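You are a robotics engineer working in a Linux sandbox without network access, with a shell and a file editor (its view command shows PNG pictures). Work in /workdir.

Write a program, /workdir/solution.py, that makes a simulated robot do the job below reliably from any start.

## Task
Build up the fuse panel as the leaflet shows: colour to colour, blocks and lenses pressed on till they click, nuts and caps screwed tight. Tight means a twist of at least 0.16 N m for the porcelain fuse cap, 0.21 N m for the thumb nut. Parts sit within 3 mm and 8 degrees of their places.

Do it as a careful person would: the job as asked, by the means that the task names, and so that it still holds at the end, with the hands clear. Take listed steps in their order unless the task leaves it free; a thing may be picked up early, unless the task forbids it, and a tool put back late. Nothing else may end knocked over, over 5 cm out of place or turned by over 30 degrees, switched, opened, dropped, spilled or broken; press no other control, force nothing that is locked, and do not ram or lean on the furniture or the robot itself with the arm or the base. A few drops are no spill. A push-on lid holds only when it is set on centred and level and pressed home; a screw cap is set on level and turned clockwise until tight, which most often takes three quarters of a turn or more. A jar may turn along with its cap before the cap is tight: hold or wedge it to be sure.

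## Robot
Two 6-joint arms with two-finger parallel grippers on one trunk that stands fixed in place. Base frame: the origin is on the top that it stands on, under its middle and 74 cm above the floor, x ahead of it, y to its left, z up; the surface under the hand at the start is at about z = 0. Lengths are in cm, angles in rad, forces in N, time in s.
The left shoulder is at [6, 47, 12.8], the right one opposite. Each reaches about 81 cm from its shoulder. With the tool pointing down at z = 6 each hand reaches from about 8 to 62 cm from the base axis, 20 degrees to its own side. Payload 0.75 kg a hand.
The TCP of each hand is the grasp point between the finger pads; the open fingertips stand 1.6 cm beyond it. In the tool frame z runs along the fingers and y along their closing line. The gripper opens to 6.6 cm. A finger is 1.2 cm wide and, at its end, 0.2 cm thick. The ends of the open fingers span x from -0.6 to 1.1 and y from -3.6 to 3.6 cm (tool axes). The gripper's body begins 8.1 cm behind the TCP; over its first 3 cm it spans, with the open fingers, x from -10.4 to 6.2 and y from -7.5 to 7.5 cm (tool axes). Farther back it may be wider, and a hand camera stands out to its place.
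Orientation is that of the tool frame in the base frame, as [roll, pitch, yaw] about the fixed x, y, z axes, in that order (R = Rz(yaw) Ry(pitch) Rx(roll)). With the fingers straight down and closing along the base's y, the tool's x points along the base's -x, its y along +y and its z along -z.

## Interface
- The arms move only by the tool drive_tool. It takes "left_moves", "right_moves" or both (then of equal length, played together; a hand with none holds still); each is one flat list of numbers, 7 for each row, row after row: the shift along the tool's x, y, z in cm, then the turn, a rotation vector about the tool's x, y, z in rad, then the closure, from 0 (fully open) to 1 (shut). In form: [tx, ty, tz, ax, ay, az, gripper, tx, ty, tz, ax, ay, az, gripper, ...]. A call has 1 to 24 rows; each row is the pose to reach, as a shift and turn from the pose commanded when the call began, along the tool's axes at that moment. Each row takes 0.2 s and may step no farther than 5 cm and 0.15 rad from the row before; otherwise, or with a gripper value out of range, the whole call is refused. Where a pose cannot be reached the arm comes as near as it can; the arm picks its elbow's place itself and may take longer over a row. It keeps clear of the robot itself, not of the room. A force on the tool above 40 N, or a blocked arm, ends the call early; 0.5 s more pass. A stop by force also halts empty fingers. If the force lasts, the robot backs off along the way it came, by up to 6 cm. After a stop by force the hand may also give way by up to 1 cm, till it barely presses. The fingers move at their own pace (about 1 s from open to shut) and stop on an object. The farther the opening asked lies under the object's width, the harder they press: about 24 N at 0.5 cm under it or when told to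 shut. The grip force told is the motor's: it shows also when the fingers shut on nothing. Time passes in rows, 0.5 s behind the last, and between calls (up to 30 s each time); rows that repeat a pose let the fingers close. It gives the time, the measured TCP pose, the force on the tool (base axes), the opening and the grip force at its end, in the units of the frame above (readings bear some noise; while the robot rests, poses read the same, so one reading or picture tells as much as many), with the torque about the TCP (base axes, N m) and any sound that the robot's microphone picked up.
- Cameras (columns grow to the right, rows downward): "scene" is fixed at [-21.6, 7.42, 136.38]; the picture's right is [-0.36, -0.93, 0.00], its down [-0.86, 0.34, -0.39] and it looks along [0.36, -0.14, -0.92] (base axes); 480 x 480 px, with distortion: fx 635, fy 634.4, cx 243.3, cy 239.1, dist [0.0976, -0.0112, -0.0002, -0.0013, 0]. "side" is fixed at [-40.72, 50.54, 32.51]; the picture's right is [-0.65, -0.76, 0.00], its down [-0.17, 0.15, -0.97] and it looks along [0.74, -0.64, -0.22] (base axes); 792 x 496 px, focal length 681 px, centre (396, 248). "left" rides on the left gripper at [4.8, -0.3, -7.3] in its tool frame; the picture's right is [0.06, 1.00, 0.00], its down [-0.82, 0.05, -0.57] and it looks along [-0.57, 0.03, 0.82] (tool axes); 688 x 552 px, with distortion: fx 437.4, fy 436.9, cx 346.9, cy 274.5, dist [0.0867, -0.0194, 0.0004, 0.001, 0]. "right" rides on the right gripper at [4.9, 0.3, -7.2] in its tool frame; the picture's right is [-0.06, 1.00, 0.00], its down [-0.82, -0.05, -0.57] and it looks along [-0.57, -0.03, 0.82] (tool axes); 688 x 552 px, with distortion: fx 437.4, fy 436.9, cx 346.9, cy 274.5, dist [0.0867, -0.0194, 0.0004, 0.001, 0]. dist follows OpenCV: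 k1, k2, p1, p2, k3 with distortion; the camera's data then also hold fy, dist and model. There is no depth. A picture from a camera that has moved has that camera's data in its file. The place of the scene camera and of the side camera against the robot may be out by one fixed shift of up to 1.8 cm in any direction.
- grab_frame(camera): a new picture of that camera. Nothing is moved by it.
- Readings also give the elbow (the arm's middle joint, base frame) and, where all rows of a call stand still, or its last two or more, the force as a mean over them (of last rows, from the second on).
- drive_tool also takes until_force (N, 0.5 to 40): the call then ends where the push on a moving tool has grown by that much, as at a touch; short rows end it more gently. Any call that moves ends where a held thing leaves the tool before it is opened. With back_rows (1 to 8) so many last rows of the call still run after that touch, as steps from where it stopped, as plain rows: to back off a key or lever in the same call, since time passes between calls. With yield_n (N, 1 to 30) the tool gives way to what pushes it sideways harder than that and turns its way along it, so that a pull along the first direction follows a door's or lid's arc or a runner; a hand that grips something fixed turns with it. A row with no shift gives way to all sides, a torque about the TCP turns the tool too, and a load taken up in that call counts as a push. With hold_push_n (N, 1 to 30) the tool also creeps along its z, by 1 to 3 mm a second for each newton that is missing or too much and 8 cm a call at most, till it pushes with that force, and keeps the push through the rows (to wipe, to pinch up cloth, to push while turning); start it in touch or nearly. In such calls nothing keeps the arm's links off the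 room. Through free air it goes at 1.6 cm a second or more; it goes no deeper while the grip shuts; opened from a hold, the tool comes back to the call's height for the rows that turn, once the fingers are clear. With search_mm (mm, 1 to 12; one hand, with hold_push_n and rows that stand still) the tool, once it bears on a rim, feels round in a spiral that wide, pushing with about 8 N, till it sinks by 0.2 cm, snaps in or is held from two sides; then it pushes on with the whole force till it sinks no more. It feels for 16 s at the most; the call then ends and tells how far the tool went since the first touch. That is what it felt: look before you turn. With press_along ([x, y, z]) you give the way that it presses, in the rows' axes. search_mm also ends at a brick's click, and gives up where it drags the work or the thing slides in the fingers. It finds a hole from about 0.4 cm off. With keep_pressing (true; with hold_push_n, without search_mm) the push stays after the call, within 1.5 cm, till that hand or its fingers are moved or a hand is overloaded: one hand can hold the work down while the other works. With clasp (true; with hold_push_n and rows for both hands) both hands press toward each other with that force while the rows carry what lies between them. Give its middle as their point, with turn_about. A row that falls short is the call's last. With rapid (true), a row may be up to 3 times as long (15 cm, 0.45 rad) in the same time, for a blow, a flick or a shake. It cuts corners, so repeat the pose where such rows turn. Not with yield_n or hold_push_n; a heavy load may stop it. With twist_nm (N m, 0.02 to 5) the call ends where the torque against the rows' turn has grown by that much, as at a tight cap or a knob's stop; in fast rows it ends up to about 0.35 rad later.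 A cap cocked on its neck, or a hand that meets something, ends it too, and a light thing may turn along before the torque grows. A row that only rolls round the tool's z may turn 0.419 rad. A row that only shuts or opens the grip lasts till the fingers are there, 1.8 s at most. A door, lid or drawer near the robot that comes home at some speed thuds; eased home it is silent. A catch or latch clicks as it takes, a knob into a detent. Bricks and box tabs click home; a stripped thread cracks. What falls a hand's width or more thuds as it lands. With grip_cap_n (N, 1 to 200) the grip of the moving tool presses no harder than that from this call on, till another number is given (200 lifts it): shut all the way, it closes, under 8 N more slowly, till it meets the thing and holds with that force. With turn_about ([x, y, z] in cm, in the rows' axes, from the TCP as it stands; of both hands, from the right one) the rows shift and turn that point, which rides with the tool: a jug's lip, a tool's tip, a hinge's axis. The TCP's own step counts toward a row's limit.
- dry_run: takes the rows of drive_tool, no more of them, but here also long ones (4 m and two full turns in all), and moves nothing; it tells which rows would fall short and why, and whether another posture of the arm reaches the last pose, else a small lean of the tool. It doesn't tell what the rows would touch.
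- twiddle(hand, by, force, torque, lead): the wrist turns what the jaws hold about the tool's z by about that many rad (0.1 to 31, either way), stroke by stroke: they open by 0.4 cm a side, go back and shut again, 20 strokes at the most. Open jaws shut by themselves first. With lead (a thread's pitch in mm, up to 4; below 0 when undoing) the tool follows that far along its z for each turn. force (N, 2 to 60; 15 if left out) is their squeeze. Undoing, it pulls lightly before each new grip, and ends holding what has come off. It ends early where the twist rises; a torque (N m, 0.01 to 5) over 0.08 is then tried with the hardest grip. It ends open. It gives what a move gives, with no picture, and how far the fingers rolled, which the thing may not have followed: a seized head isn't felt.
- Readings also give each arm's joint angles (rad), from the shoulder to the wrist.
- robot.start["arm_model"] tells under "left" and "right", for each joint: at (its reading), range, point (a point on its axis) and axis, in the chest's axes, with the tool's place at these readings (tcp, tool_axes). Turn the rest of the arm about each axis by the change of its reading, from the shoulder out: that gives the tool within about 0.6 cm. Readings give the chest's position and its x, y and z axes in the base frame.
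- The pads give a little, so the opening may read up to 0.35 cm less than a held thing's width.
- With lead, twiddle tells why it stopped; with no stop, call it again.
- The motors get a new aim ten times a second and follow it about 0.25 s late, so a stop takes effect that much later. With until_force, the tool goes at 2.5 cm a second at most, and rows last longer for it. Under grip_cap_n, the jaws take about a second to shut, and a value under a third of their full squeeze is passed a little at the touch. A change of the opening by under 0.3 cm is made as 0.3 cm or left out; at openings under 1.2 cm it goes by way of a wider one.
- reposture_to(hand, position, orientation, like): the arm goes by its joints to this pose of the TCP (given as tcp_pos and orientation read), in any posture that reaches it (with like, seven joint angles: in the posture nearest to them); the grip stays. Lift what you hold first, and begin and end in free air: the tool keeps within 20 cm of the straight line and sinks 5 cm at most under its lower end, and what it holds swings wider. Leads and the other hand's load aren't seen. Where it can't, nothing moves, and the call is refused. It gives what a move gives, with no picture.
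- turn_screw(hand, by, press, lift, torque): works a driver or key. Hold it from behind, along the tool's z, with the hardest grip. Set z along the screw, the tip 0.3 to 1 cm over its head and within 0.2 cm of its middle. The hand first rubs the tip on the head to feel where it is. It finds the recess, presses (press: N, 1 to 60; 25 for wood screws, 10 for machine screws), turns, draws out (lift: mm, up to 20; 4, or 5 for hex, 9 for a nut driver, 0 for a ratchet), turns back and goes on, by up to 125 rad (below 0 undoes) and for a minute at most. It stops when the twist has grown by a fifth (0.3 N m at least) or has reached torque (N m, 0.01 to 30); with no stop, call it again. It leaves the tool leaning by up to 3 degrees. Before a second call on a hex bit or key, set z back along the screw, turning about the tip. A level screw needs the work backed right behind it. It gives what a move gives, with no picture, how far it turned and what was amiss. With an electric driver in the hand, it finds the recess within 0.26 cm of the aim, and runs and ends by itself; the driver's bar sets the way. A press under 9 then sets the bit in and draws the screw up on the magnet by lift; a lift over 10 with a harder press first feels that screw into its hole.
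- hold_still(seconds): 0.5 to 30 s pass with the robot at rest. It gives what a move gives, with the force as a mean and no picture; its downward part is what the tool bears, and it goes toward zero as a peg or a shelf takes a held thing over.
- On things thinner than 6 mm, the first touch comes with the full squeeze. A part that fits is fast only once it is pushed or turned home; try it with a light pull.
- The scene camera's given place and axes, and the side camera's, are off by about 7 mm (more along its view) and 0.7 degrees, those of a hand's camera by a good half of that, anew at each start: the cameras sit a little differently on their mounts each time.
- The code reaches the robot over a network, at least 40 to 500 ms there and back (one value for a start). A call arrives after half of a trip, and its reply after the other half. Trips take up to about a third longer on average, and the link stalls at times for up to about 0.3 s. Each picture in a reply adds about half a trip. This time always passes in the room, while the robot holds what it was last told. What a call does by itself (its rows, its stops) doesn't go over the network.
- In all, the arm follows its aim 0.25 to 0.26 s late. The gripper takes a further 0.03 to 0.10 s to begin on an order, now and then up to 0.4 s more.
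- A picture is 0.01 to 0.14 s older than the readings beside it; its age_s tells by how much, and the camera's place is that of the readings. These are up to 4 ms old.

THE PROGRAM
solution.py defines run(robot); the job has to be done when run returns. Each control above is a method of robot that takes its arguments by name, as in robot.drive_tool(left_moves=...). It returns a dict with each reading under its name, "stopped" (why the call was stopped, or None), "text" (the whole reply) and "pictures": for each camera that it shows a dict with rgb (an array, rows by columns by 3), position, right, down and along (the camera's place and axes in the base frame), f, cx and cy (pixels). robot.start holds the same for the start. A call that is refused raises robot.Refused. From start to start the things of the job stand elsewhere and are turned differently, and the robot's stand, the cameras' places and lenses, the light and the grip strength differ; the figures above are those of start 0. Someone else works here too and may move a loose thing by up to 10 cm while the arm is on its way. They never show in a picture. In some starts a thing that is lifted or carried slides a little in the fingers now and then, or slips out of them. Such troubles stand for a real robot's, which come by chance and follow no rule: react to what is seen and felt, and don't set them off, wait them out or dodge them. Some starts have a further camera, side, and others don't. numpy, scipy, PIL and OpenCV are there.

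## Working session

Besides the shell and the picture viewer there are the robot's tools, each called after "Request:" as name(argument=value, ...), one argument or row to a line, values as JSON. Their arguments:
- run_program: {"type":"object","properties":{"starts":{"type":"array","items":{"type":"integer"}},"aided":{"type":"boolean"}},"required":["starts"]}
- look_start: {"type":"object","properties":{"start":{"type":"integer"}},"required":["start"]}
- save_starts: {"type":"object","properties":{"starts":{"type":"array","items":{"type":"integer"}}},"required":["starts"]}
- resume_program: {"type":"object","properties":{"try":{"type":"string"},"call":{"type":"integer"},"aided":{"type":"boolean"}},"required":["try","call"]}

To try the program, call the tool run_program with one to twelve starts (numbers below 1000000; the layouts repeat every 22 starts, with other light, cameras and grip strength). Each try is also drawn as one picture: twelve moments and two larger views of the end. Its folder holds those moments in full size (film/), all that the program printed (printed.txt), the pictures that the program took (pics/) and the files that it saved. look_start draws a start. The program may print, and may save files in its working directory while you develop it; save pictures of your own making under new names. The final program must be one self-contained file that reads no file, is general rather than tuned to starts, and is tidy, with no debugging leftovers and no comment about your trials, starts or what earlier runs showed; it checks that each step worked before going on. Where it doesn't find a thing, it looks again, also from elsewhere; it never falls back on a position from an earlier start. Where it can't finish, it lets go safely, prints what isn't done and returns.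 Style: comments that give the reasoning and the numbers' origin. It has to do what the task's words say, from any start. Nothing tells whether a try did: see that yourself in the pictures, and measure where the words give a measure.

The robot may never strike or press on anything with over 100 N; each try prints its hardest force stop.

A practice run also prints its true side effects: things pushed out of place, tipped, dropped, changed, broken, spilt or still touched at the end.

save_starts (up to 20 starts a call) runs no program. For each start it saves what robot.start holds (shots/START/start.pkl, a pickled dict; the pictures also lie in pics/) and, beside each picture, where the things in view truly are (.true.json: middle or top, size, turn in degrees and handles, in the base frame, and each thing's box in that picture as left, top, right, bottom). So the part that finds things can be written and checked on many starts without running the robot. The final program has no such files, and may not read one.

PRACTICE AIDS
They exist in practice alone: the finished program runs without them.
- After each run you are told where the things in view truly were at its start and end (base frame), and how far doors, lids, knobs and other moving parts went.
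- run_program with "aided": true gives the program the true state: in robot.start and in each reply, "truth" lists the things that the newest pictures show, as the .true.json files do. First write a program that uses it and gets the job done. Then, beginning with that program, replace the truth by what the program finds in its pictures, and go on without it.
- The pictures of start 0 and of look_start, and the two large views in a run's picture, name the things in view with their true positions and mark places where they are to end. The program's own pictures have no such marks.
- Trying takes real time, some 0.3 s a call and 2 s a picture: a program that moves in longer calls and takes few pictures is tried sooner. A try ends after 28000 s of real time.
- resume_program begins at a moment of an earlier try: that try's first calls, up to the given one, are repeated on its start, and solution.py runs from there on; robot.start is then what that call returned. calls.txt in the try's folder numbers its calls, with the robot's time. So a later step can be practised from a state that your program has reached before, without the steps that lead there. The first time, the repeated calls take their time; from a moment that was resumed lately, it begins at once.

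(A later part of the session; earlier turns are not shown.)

View /workdir/v/m1.png

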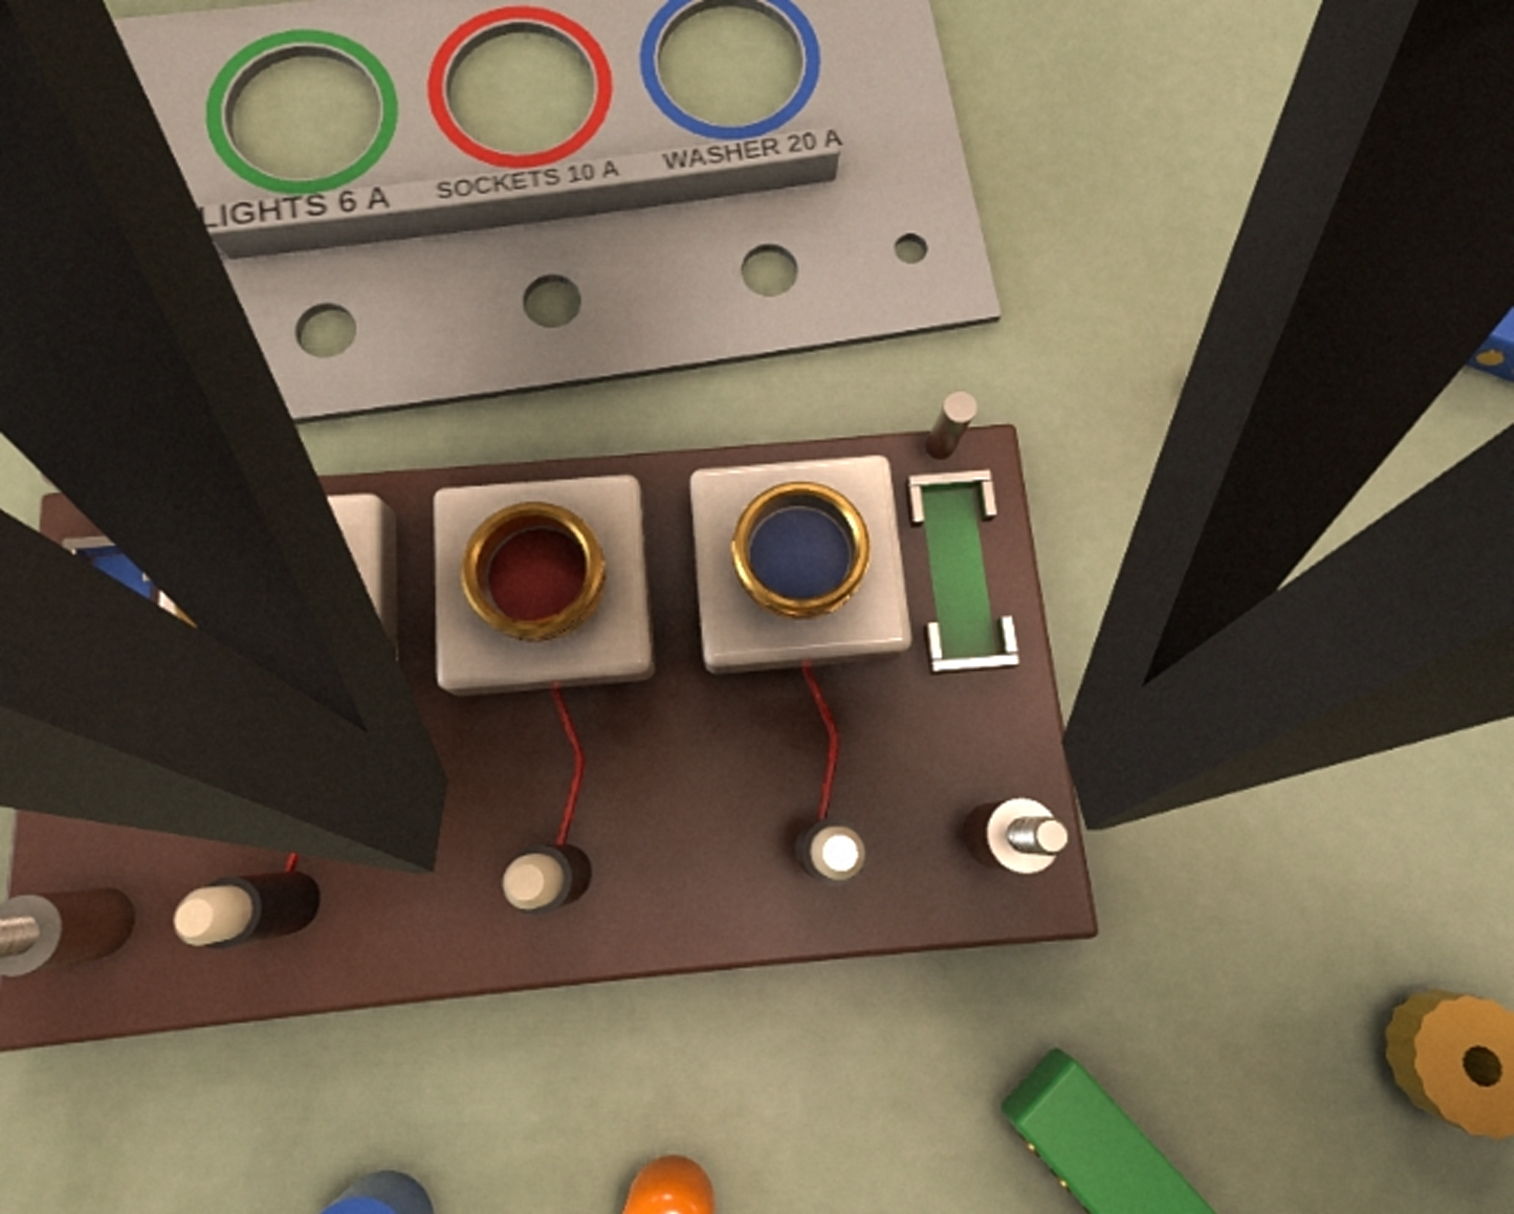

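View /workdir/v/m2.png

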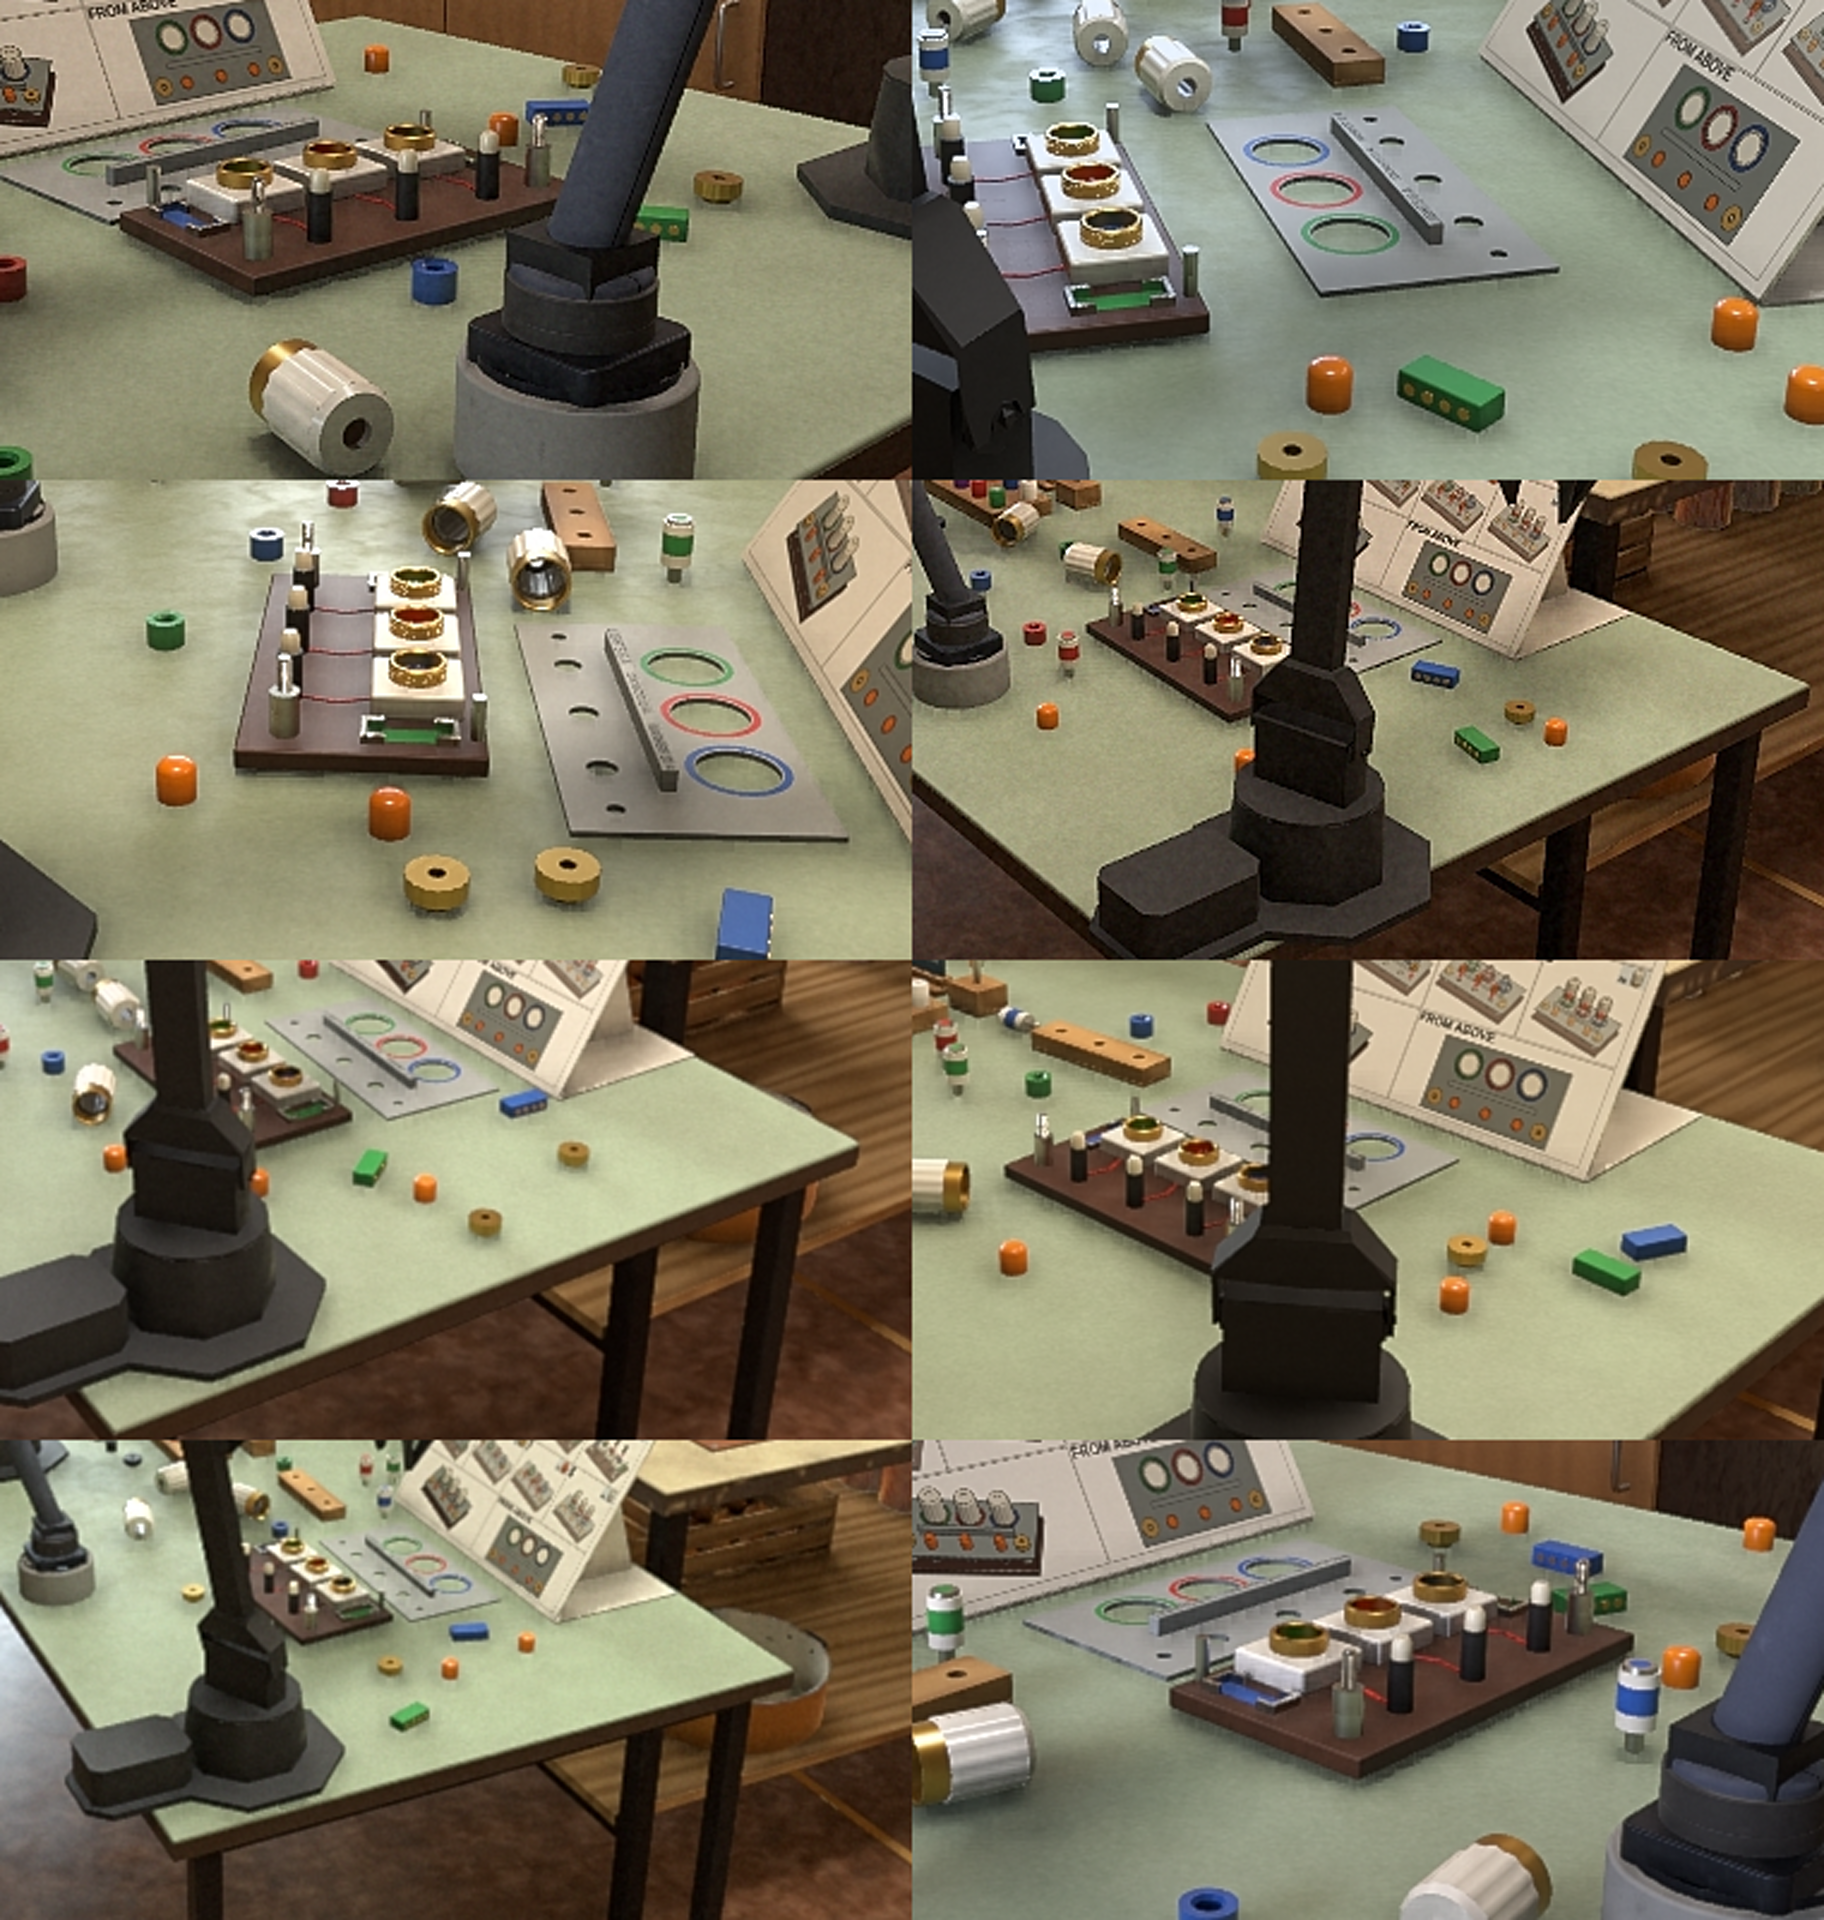

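```bash
cd /workdir; df -h . /tmp; lscpu | grep -E "Model name|MHz|Flags" | cut -c1-600; python3 - <<'E'
import pickle, numpy as np
from scipy.spatial.transform import Rotation as Rot
np.set_printoptions(precision=4,suppress=True,linewidth=150)
for i in (0,1,2,5):
  s=pickle.load(open(f'shots/{i}/start.pkl','rb'))
  for h in ('left','right'):
    m=s['arm_model'][h]
    P=np.array(m['point']);A=np.array(m['axis']);q=np.array(m['at'])
    # bring to the zero posture
    T=np.eye(4);T[:3,:3]=np.array(m['tool_axes']).T;T[:3,3]=m['tcp']
    for j in range(6,-1,-1):
        if j==2: continue
        R=Rot.from_rotvec(-q[j]*A[j]/np.linalg.norm(A[j])).as_matrix()
        for k in range(j+1,7):
            P[k]=R@(P[k]-P[j])+P[j];A[k]=R@A[k]
        T[:3,3]=R@(T[:3,3]-P[j])+P[j];T[:3,:3]=R@T[:3,:3]
    if i==0: print(h,P,A,T,sep='\n')
    else: print(h,P[3],P[5],T[:3,3])
for i in range(0,40):
  s=pickle.load(open(f'shots/{i}/start.pkl','rb'))
  o=[]
  for h in ('left','right'):
    c=s['pictures'][h]; R=Rot.from_euler('xyz',s[h+'_orientation']).as_matrix()
    C=np.array([c['right'],c['down'],c['along']]).T
    o.append(f"{R.T@(c['position']-s[h+'_tcp_pos'])} {Rot.from_matrix(R.T@C).as_euler('xyz',degrees=True).round(1)} f{c['f']} {c['rgb'].shape[:2]} k{c.get('dist',[0])[0]}")
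  c=s['pictures']['scene']
  print(i,*o,'|',c['position'],c['f'],c['rgb'].shape[:2], s['left_width'])
E
```

```text
Filesystem      Size  Used Avail Use% Mounted on
/dev/vda        252G  1.7G   80G   3% /
/dev/vda        252G  1.7G   80G   3% /
left
[[ 6.     47.     -4.8   ]
 [ 6.     47.      0.    ]
 [ 6.     47.      0.    ]
 [11.9472 46.9989 30.0023]
 [11.9467 46.9963 50.0038]
 [11.941  47.0017 60.004 ]
 [11.9407 47.0022 70.487 ]]
[[ 0.      0.     -1.    ]
 [-0.0001  1.      0.    ]
 [ 0.      0.      0.    ]
 [-0.0001  1.      0.    ]
 [ 0.0001  0.0001 -1.    ]
 [-0.0001  1.      0.    ]
 [ 0.0001  0.     -1.    ]]
[[ 1.      0.0007 -0.0009 11.9307]
 [-0.0007  1.     -0.     46.9934]
 [ 0.0009  0.      1.     79.9795]
 [ 0.      0.      0.      1.    ]]
right
[[  6.     -47.      -4.8   ]
 [  6.     -47.      -0.    ]
 [  6.     -47.      -0.    ]
 [ 11.9626 -46.9984  30.0017]
 [ 11.9653 -46.9997  49.9969]
 [ 11.9638 -46.9974  60.0021]
 [ 11.9739 -46.9985  70.4838]]
[[ 0.      0.      1.    ]
 [ 0.0001  1.      0.    ]
 [ 0.      0.      0.    ]
 [ 0.0001  1.      0.    ]
 [ 0.0001 -0.      1.    ]
 [ 0.0001  1.     -0.    ]
 [ 0.0001 -0.      1.    ]]
[[  1.      -0.0008  -0.0006  11.9592]
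 [  0.0008   1.      -0.     -46.9987]
 [  0.0007  -0.       1.      79.975 ]
 [  0.       0.       0.       1.    ]]
left [11.9546 46.9998 30.0062] [11.9567 47.0015 60.0097] [11.9532 46.9948 79.9833]
right [ 11.9561 -47.0036  30.004 ] [ 11.9594 -47.0035  59.9977] [ 11.9496 -46.9989  79.9706]
left [11.9585 46.9987 30.0024] [11.9597 47.0028 59.9964] [11.9527 46.9948 79.97  ]
right [ 11.9512 -47.0032  30.0005] [ 11.9448 -46.9989  59.9976] [ 11.9307 -47.0052  79.9712]
left [11.9501 46.9998 29.998 ] [11.9455 47.0023 60.0008] [11.9373 46.9938 79.9767]
right [ 11.9567 -46.9984  30.0002] [ 11.9606 -47.0033  59.9981] [ 11.9592 -47.004   79.9728]
0 [ 4.7577 -0.3082 -7.386 ] [-35.2   0.   86.5] f437.4 (552, 688) k0.0867 [ 4.9959  0.365  -7.1635] [-35.2   0.   93.4] f437.4 (552, 688) k0.0867 | [-21.6    7.42 136.38] 635.0 (480, 480) 6.61
1 [ 4.8193 -0.2338 -7.3802] [-35.2   0.1  86.5] f437.4 (552, 688) k0.0867 [ 4.6372  0.1694 -7.2676] [-35.1  -0.   93.4] f437.4 (552, 688) k0.0867 | [  7.09  28.41 108.41] 462.1 (480, 480) 6.6
2 [ 4.7304 -0.2547 -7.3919] [-35.1  -0.1  86.5] f437.4 (552, 688) k0.0867 [ 4.8464  0.2905 -7.2769] [-35.1  -0.1  93.4] f437.4 (552, 688) k0.0867 | [ -8.94  15.09 143.28] 598.6 (480, 480) 6.6
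3 [ 4.723  -0.3289 -7.3676] [-35.2   0.1  86.6] f437.4 (552, 688) k0.0867 [ 4.8054  0.3951 -7.2896] [-35.2   0.1  93.5] f437.4 (552, 688) k0.0867 | [  4.39  19.81 101.36] 381.5 (480, 480) 6.6
4 [ 4.7514 -0.3144 -7.3706] [-35.1   0.   86.6] f437.4 (552, 688) k0.0867 [ 4.8018  0.4029 -7.2987] [-35.2  -0.1  93.5] f437.4 (552, 688) k0.0867 | [-14.92 -37.06 139.96] 621.6 (480, 480) 6.6
5 [ 4.7214 -0.2853 -7.4116] [-35.1  -0.   86.6] f437.4 (552, 688) k0.0867 [ 4.8885  0.2843 -7.3112] [-35.1  -0.   93.5] f437.4 (552, 688) k0.0867 | [ 11.32  -4.42 107.08] 483.4 (480, 480) 6.61
6 [ 4.9192 -0.3054 -7.3188] [-35.1  -0.   86.6] f437.4 (552, 688) k0.0867 [ 4.6438  0.3319 -7.2848] [-35.1  -0.   93.4] f437.4 (552, 688) k0.0867 | [ -0.03   7.98 105.98] 487.3 (480, 480) 6.6
7 [ 4.8317 -0.2808 -7.39  ] [-35.1   0.1  86.6] f437.4 (552, 688) k0.0867 [ 4.651   0.2893 -7.2791] [-35.1  -0.   93.5] f437.4 (552, 688) k0.0867 | [ -1.59  21.55 115.9 ] 416.2 (480, 480) 6.61
8 [ 4.8153 -0.2589 -7.3696] [-35.1  -0.   86.6] f437.4 (552, 688) k0.0867 [ 4.9532  0.262  -7.1148] [-35.1  -0.1  93.4] f437.4 (552, 688) k0.0867 | [ 10.37   7.19 101.73] 444.3 (480, 480) 6.6
9 [ 4.7102 -0.3016 -7.3617] [-35.1  -0.   86.6] f437.4 (552, 688) k0.0867 [ 4.8524  0.2838 -7.2948] [-35.1  -0.1  93.4] f437.4 (552, 688) k0.0867 | [ 28.    22.88 114.19] 536.5 (480, 480) 6.59
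10 [ 4.7298 -0.2239 -7.3818] [-35.2   0.1  86.5] f437.4 (552, 688) k0.0867 [ 4.8366  0.1705 -7.2758] [-35.2   0.1  93.3] f437.4 (552, 688) k0.0867 | [-15.5   27.31 142.81] 635.0 (480, 480) 6.59
11 [ 4.8132 -0.3057 -7.3851] [-35.   -0.   86.5] f437.4 (552, 688) k0.0867 [ 4.7017  0.3202 -7.2787] [-35.   -0.1  93.4] f437.4 (552, 688) k0.0867 | [  6.36  23.12 111.01] 443.0 (480, 480) 6.6
12 [ 4.7757 -0.2117 -7.3812] [-35.2  -0.   86.6] f437.4 (552, 688) k0.0867 [ 4.7575  0.1648 -7.2747] [-35.2   0.   93.5] f437.4 (552, 688) k0.0867 | [  4.05  27.08 107.54] 386.8 (480, 480) 6.59
13 [ 4.7163 -0.2584 -7.3908] [-35.    0.2  86.6] f437.4 (552, 688) k0.0867 [ 4.8621  0.1823 -7.2842] [-34.9   0.1  93.4] f437.4 (552, 688) k0.0867 | [ 36.66   7.95 137.87] 614.1 (480, 480) 6.6
14 [ 4.741  -0.2108 -7.3792] [-35.   -0.1  86.5] f437.4 (552, 688) k0.0867 [ 4.8514  0.1714 -7.2745] [-35.   -0.   93.3] f437.4 (552, 688) k0.0867 | [ -2.55  19.19 136.19] 595.2 (480, 480) 6.6
15 [ 4.7006 -0.275  -7.3902] [-35.    0.   86.5] f437.4 (552, 688) k0.0867 [ 4.8687  0.3613 -7.2902] [-35.    0.   93.4] f437.4 (552, 688) k0.0867 | [-17.6    2.09 106.83] 442.3 (480, 480) 6.61
16 [ 4.7957 -0.3204 -7.4119] [-35.2  -0.1  86.4] f437.4 (552, 688) k0.0867 [ 4.6764  0.3855 -7.2915] [-35.2   0.   93.4] f437.4 (552, 688) k0.0867 | [ -5.11  -6.25 111.03] 468.8 (480, 480) 6.59
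17 [ 4.8108 -0.2743 -7.3597] [-35.    0.2  86.6] f437.4 (552, 688) k0.0867 [ 4.6866  0.2149 -7.2776] [-35.    0.1  93.5] f437.4 (552, 688) k0.0867 | [-10.65 -32.38 136.5 ] 588.2 (480, 480) 6.61
18 [ 4.7454 -0.2456 -7.3608] [-35.    0.1  86.6] f437.4 (552, 688) k0.0867 [ 4.8297  0.211  -7.3004] [-35.    0.1  93.4] f437.4 (552, 688) k0.0867 | [-6.   51.12 94.69] 536.7 (480, 480) 6.59
19 [ 4.8508 -0.2392 -7.3784] [-35.2   0.1  86.7] f437.4 (552, 688) k0.0867 [ 4.6537  0.1903 -7.2644] [-35.1   0.2  93.6] f437.4 (552, 688) k0.0867 | [  8.72   1.13 109.02] 451.1 (480, 480) 6.59
20 [ 4.7818 -0.3346 -7.43  ] [-35.1   0.   86.5] f437.4 (552, 688) k0.0867 [ 4.741   0.4258 -7.2765] [-35.1  -0.1  93.4] f437.4 (552, 688) k0.0867 | [-22.42 -13.51 136.2 ] 530.8 (480, 480) 6.6
21 [ 4.7007 -0.291  -7.3725] [-35.1   0.1  86.5] f437.4 (552, 688) k0.0867 [ 4.9168  0.3503 -7.3064] [-35.2   0.1  93.5] f437.4 (552, 688) k0.0867 | [ 35.73   1.66 149.97] 589.9 (480, 480) 6.6
22 [ 4.7308 -0.2921 -7.4198] [-35.1   0.1  86.5] f437.4 (552, 688) k0.0867 [ 4.8994  0.3349 -7.3005] [-35.1   0.1  93.4] f437.4 (552, 688) k0.0867 | [ -6.11 -14.02 143.35] 635.0 (480, 480) 6.6
23 [ 4.8186 -0.3144 -7.361 ] [-35.1   0.   86.6] f437.4 (552, 688) k0.0867 [ 4.6768  0.3545 -7.3094] [-35.1   0.   93.5] f437.4 (552, 688) k0.0867 | [  4.92  31.04 107.17] 464.4 (480, 480) 6.6
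24 [ 4.7822 -0.355  -7.3757] [-35.1   0.1  86.5] f437.4 (552, 688) k0.0867 [ 4.7408  0.397  -7.331 ] [-35.    0.   93.4] f437.4 (552, 688) k0.0867 | [ -7.8   -6.18 143.54] 481.6 (480, 480) 6.6
25 [ 4.8371 -0.3321 -7.3561] [-35.2   0.   86.6] f437.4 (552, 688) k0.0867 [ 4.6551  0.3666 -7.2803] [-35.1  -0.   93.5] f437.4 (552, 688) k0.0867 | [56.21 96.59 77.64] 635.0 (480, 480) 6.6
26 [ 4.7412 -0.2318 -7.3707] [-35.    0.   86.6] f437.4 (552, 688) k0.0867 [ 4.8072  0.1659 -7.2755] [-35.   -0.   93.5] f437.4 (552, 688) k0.0867 | [ -4.08  -3.04 111.45] 385.7 (480, 480) 6.6
27 [ 4.7411 -0.321  -7.3918] [-35.1   0.   86.5] f437.4 (552, 688) k0.0867 [ 4.8005  0.3923 -7.3095] [-35.2  -0.   93.5] f437.4 (552, 688) k0.0867 | [  5.72 -18.66 113.45] 360.6 (480, 480) 6.59
28 [ 4.8255 -0.2414 -7.3796] [-35.1   0.1  86.7] f437.4 (552, 688) k0.0867 [ 4.7671  0.1787 -7.2664] [-35.1   0.1  93.5] f437.4 (552, 688) k0.0867 | [ -7.64  11.93 103.36] 523.8 (480, 480) 6.6
29 [ 4.7316 -0.2809 -7.3819] [-35.1   0.   86.5] f437.4 (552, 688) k0.0867 [ 4.8716  0.2568 -7.295 ] [-35.1   0.   93.4] f437.4 (552, 688) k0.0867 | [ -5.97  24.97 114.27] 525.2 (480, 480) 6.61
30 [ 4.9794 -0.2234 -7.2267] [-35.1   0.   86.5] f437.4 (552, 688) k0.0867 [ 4.8671  0.1813 -7.3038] [-35.1  -0.   93.4] f437.4 (552, 688) k0.0867 | [ -8.31   2.41 134.33] 600.4 (480, 480) 6.61
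31 [ 4.7205 -0.2717 -7.3715] [-35.1   0.   86.6] f437.4 (552, 688) k0.0867 [ 4.8645  0.2203 -7.2887] [-35.1  -0.   93.4] f437.4 (552, 688) k0.0867 | [ -7.9  -22.98 110.51] 603.9 (480, 480) 6.59
32 [ 4.7897 -0.2842 -7.3908] [-35.    0.2  86.6] f437.4 (552, 688) k0.0867 [ 4.6202  0.2509 -7.2836] [-35.1   0.2  93.4] f437.4 (552, 688) k0.0867 | [  3.93 -22.22 113.29] 515.5 (480, 480) 6.61
33 [ 4.7127 -0.3229 -7.3752] [-35.1  -0.1  86.6] f437.4 (552, 688) k0.0867 [ 4.864   0.3714 -7.2898] [-35.1  -0.   93.5] f437.4 (552, 688) k0.0867 | [ 10.51   5.65 105.81] 444.0 (480, 480) 6.61
34 [ 4.7611 -0.3592 -7.4103] [-35.1  -0.   86.5] f437.4 (552, 688) k0.0867 [ 4.7945  0.4302 -7.2694] [-35.2  -0.1  93.4] f437.4 (552, 688) k0.0867 | [  3.39  10.29 111.55] 382.5 (480, 480) 6.59
35 [ 4.7898 -0.3193 -7.3506] [-35.1  -0.   86.6] f437.4 (552, 688) k0.0867 [ 4.8406  0.3828 -7.2061] [-35.1   0.   93.5] f437.4 (552, 688) k0.0867 | [  6.97 -10.78 101.73] 504.9 (480, 480) 6.6
36 [ 4.7898 -0.255  -7.3607] [-35.1  -0.   86.5] f437.4 (552, 688) k0.0867 [ 4.716   0.1696 -7.2677] [-35.1  -0.   93.4] f437.4 (552, 688) k0.0867 | [ 57.17  -6.29 147.96] 635.0 (480, 480) 6.6
37 [ 4.8055 -0.2364 -7.3589] [-35.1  -0.   86.5] f437.4 (552, 688) k0.0867 [ 4.7168  0.159  -7.3176] [-35.1  -0.   93.4] f437.4 (552, 688) k0.0867 | [-14.24 -10.89 109.39] 482.7 (480, 480) 6.6
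38 [ 4.7759 -0.2336 -7.4114] [-35.1   0.1  86.5] f437.4 (552, 688) k0.0867 [ 4.8265  0.1352 -7.2756] [-35.1   0.1  93.3] f437.4 (552, 688) k0.0867 | [ -1.38  27.92 108.95] 499.1 (480, 480) 6.59
39 [ 4.7612 -0.3289 -7.3815] [-35.1   0.1  86.6] f437.4 (552, 688) k0.0867 [ 4.847   0.3958 -7.2879] [-35.1   0.1  93.5] f437.4 (552, 688) k0.0867 | [  3.95  13.74 102.85] 440.8 (480, 480) 6.59bash: lscpu: command not found
```

Request:
run_program(
  starts=[0,1,2,3],
  aided=true,
)

```text
start 0: the program ran to its end; ended at 248 s after 187 calls; force stops 0; side effects: none; picture: runs/004_start0/film.png
truly, at the start (base frame, cm): fuse panel middle [28.4, -14.6, 3.0], turned -94.0 degrees; cover plate middle [44.7, -15.5, 0.9], turned -89.0 degrees; green gauge ring middle [12.7, 20.1, 0.9], turned 85.0 degrees; green fuse cartridge middle [50.2, 10.4, 2.4], turned 116.0 degrees; red gauge ring middle [32.1, 8.2, 0.9], turned 140.0 degrees; red fuse cartridge middle [25.9, 13.7, 2.4], turned 26.0 degrees; blue gauge ring middle [16.9, -9.1, 0.9], turned -59.0 degrees; blue fuse cartridge middle [33.5, 14.5, 2.4], turned -45.0 degrees; blue terminal block middle [35.5, -41.7, 0.8], turned -34.0 degrees; green terminal block middle [15.8, -26.2, 0.8], turned -56.0 degrees; thumb nut middle [41.6, -51.7, 0.8], turned 23.0 degrees; thumb nut middle [16.9, -34.9, 0.8], turned -18.0 degrees; lamp lens middle [16.2, -15.9, 1.1], turned -72.0 degrees; lamp lens middle [34.5, -34.4, 1.1], turned 15.0 degrees; lamp lens middle [56.2, -42.9, 1.1], turned -95.0 degrees; porcelain fuse cap middle [30.8, 20.7, 2.1], turned -132.0 degrees
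truly, at the end (base frame, cm): fuse panel middle [28.4, -14.6, 3.0], turned -94.0 degrees; cover plate middle [44.7, -15.5, 0.9], turned -89.0 degrees; green gauge ring middle [12.7, 20.1, 0.9], turned 85.0 degrees; green fuse cartridge middle [50.2, 10.4, 2.4], turned 116.0 degrees; red gauge ring middle [32.1, 8.2, 0.9], turned 140.0 degrees; red fuse cartridge middle [25.9, 13.7, 2.4], turned 26.0 degrees; blue gauge ring middle [16.9, -9.1, 0.9], turned -59.0 degrees; blue fuse cartridge middle [33.5, 14.5, 2.4], turned -45.0 degrees; blue terminal block middle [35.5, -41.7, 0.8], turned -34.0 degrees; green terminal block middle [15.8, -26.2, 0.8], turned -56.0 degrees; thumb nut middle [41.6, -51.7, 0.8], turned 23.0 degrees; thumb nut middle [16.9, -34.9, 0.8], turned -18.0 degrees; lamp lens middle [16.2, -15.9, 1.1], turned -72.0 degrees; lamp lens middle [34.5, -34.4, 1.1], turned 15.0 degrees; lamp lens middle [56.2, -42.9, 1.1], turned -95.0 degrees; porcelain fuse cap middle [30.8, 20.7, 2.1], turned -132.0 degrees

start 1: the program ran to its end; ended at 274 s after 185 calls; force stops 0; side effects: none; picture: runs/004_start1/film.png
truly, at the start (base frame, cm): fuse panel middle [14.9, -18.2, 3.0], turned 168.0 degrees; cover plate middle [42.7, -14.5, 0.9], turned -97.0 degrees; green gauge ring middle [11.4, -1.8, 0.9], turned 113.0 degrees; green fuse cartridge middle [6.9, 6.1, 2.4], turned 37.0 degrees; red gauge ring middle [22.2, 10.5, 0.9], turned -142.0 degrees; red fuse cartridge middle [14.4, 25.4, 2.4], turned 61.0 degrees; blue gauge ring middle [37.1, 13.2, 0.9], turned -171.0 degrees; blue fuse cartridge middle [37.4, 4.8, 2.4], turned 146.0 degrees; blue terminal block middle [52.1, -42.2, 0.8], turned 157.0 degrees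; green terminal block middle [43.0, -34.2, 0.8], turned -142.0 degrees; thumb nut middle [30.9, -3.1, 0.8], turned 170.0 degrees; thumb nut middle [26.7, -44.7, 0.8], turned 105.0 degrees; lamp lens middle [31.5, -53.9, 1.1], turned -55.0 degrees; lamp lens middle [49.7, -32.9, 1.1], turned 27.0 degrees; lamp lens middle [29.5, -38.7, 1.1], turned 117.0 degrees; porcelain fuse cap middle [30.0, 19.2, 2.1], turned -175.0 degrees
truly, at the end (base frame, cm): fuse panel middle [14.9, -18.2, 3.0], turned 168.0 degrees; cover plate middle [42.7, -14.5, 0.9], turned -97.0 degrees; green gauge ring middle [11.4, -1.8, 0.9], turned 113.0 degrees; green fuse cartridge middle [6.9, 6.1, 2.4], turned 37.0 degrees; red gauge ring middle [22.2, 10.5, 0.9], turned -142.0 degrees; red fuse cartridge middle [14.4, 25.4, 2.4], turned 61.0 degrees; blue gauge ring middle [37.1, 13.2, 0.9], turned -171.0 degrees; blue fuse cartridge middle [37.4, 4.8, 2.4], turned 146.0 degrees; blue terminal block middle [52.1, -42.2, 0.8], turned 157.0 degrees; green terminal block middle [43.0, -34.2, 0.8], turned -142.0 degrees; thumb nut middle [30.9, -3.1, 0.8], turned 170.0 degrees; thumb nut middle [26.7, -44.7, 0.8], turned 105.0 degrees; lamp lens middle [31.5, -53.9, 1.1], turned -55.0 degrees; lamp lens middle [49.7, -32.9, 1.1], turned 27.0 degrees; lamp lens middle [29.5, -38.7, 1.1], turned 117.0 degrees; porcelain fuse cap middle [30.0, 19.2, 2.1], turned -175.0 degrees

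start 2: the program ran to its end; ended at 222 s after 186 calls; force stops 0; side effects: none; picture: runs/004_start2/film.png
truly, at the start (base frame, cm): fuse panel middle [23.0, -22.9, 3.0], turned -88.0 degrees; cover plate middle [45.1, -13.9, 0.9], turned -89.0 degrees; green gauge ring middle [17.5, -6.0, 0.9], turned -113.0 degrees; green fuse cartridge middle [15.6, 3.5, 2.4], turned -38.0 degrees; red gauge ring middle [36.2, 5.0, 0.9], turned -102.0 degrees; red fuse cartridge middle [41.4, 23.7, 2.4], turned -127.0 degrees; blue gauge ring middle [50.1, 8.0, 0.9], turned 158.0 degrees; blue fuse cartridge middle [32.4, -1.3, 2.4], turned -75.0 degrees; blue terminal block middle [30.5, -41.3, 0.8], turned 4.0 degrees; green terminal block middle [39.3, -35.6, 0.8], turned -19.0 degrees; thumb nut middle [10.8, -31.3, 0.8], turned -69.0 degrees; thumb nut middle [44.3, -45.2, 0.8], turned 137.0 degrees; lamp lens middle [22.6, -43.0, 1.1], turned -53.0 degrees; lamp lens middle [38.7, -41.1, 1.1], turned -169.0 degrees; lamp lens middle [45.3, -35.3, 1.1], turned 67.0 degrees; porcelain fuse cap middle [27.1, 21.0, 2.1], turned -90.0 degrees
truly, at the end (base frame, cm): fuse panel middle [23.0, -22.9, 3.0], turned -88.0 degrees; cover plate middle [45.1, -13.9, 0.9], turned -89.0 degrees; green gauge ring middle [17.5, -6.0, 0.9], turned -113.0 degrees; green fuse cartridge middle [15.6, 3.5, 2.4], turned -38.0 degrees; red gauge ring middle [36.2, 5.0, 0.9], turned -102.0 degrees; red fuse cartridge middle [41.4, 23.7, 2.4], turned -127.0 degrees; blue gauge ring middle [50.1, 8.0, 0.9], turned 158.0 degrees; blue fuse cartridge middle [32.4, -1.3, 2.4], turned -75.0 degrees; blue terminal block middle [30.5, -41.3, 0.8], turned 4.0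 degrees; green terminal block middle [39.3, -35.6, 0.8], turned -19.0 degrees; thumb nut middle [10.8, -31.3, 0.8], turned -69.0 degrees; thumb nut middle [44.3, -45.2, 0.8], turned 137.0 degrees; lamp lens middle [38.7, -41.1, 1.1], turned -169.0 degrees; lamp lens middle [45.3, -35.3, 1.1], turned 67.0 degrees; porcelain fuse cap middle [27.1, 21.0, 2.1], turned -90.0 degrees; porcelain fuse cap middle [58.7, 12.9, 2.1], turned -169.0 degrees

start 3: the program ran to its end; ended at 207 s after 182 calls; force stops 0; side effects: none; picture: runs/004_start3/film.png
truly, at the start (base frame, cm): fuse panel middle [16.0, -12.3, 3.0], turned -91.0 degrees; cover plate middle [36.4, -9.9, 0.9], turned 88.0 degrees; green gauge ring middle [20.5, 11.7, 0.9], turned -138.0 degrees; green fuse cartridge middle [27.3, 26.9, 2.4], turned -142.0 degrees; red gauge ring middle [40.1, 30.3, 0.9], turned 71.0 degrees; red fuse cartridge middle [36.5, 18.9, 2.4], turned 115.0 degrees; blue gauge ring middle [50.2, 15.9, 0.9], turned 104.0 degrees; blue fuse cartridge middle [12.8, 14.1, 2.4], turned -172.0 degrees; blue terminal block middle [24.5, -45.0, 0.8], turned -88.0 degrees; green terminal block middle [31.4, -34.3, 0.8], turned 30.0 degrees; thumb nut middle [37.5, -42.7, 0.8], turned -37.0 degrees; thumb nut middle [22.5, -38.1, 0.8], turned -89.0 degrees; lamp lens middle [26.1, -32.6, 1.1], turned 111.0 degrees; lamp lens middle [47.5, -32.1, 1.1], turned -162.0 degrees; lamp lens middle [47.0, -38.9, 1.1], turned 157.0 degrees; porcelain fuse cap middle [29.0, 8.6, 2.1], turned -85.0 degrees
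truly, at the end (base frame, cm): fuse panel middle [16.0, -12.3, 3.0], turned -91.0 degrees; cover plate middle [36.4, -9.9, 0.9], turned 88.0 degrees; green gauge ring middle [20.5, 11.7, 0.9], turned -138.0 degrees; green fuse cartridge middle [27.3, 26.9, 2.4], turned -142.0 degrees; red gauge ring middle [40.1, 30.3, 0.9], turned 71.0 degrees; red fuse cartridge middle [36.5, 18.9, 2.4], turned 115.0 degrees; blue gauge ring middle [50.2, 15.9, 0.9], turned 104.0 degrees; blue fuse cartridge middle [12.8, 14.1, 2.4], turned -172.0 degrees; blue terminal block middle [24.5, -45.0, 0.8], turned -88.0 degrees; green terminal block middle [31.4, -34.3, 0.8], turned 30.0 degrees; thumb nut middle [37.5, -42.7, 0.8], turned -37.0 degrees; thumb nut middle [22.5, -38.1, 0.8], turned -89.0 degrees; lamp lens middle [26.1, -32.6, 1.1], turned 111.0 degrees; lamp lens middle [47.5, -32.1, 1.1], turned -162.0 degrees; lamp lens middle [47.0, -38.9, 1.1], turned 157.0 degrees; porcelain fuse cap middle [29.0, 8.6, 2.1], turned -85.0 degrees
```

```bash
cd /workdir; ls -la --time-style=full-iso runs/*/log.pkl runs/*/solution.py
```

```text
-rw-r--r-- 1 agent agent     1738 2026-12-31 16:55:18.047071125 +0000 runs/003_start0/solution.py
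-rw-r--r-- 1 agent agent 16976637 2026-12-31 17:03:55.913645861 +0000 runs/004_start0/log.pkl
-rw-r--r-- 1 agent agent     5450 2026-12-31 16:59:00.817900823 +0000 runs/004_start0/solution.py
-rw-r--r-- 1 agent agent 14378960 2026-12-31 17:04:12.629646566 +0000 runs/004_start1/log.pkl
-rw-r--r-- 1 agent agent     5450 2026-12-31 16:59:00.866217868 +0000 runs/004_start1/solution.py
-rw-r--r-- 1 agent agent 14274813 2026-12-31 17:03:30.653644795 +0000 runs/004_start2/log.pkl
-rw-r--r-- 1 agent agent     5450 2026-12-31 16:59:01.005568857 +0000 runs/004_start2/solution.py
-rw-r--r-- 1 agent agent 16043929 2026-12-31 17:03:05.101643717 +0000 runs/004_start3/log.pkl
-rw-r--r-- 1 agent agent     5450 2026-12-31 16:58:54.542122544 +0000 runs/004_start3/solution.py
```

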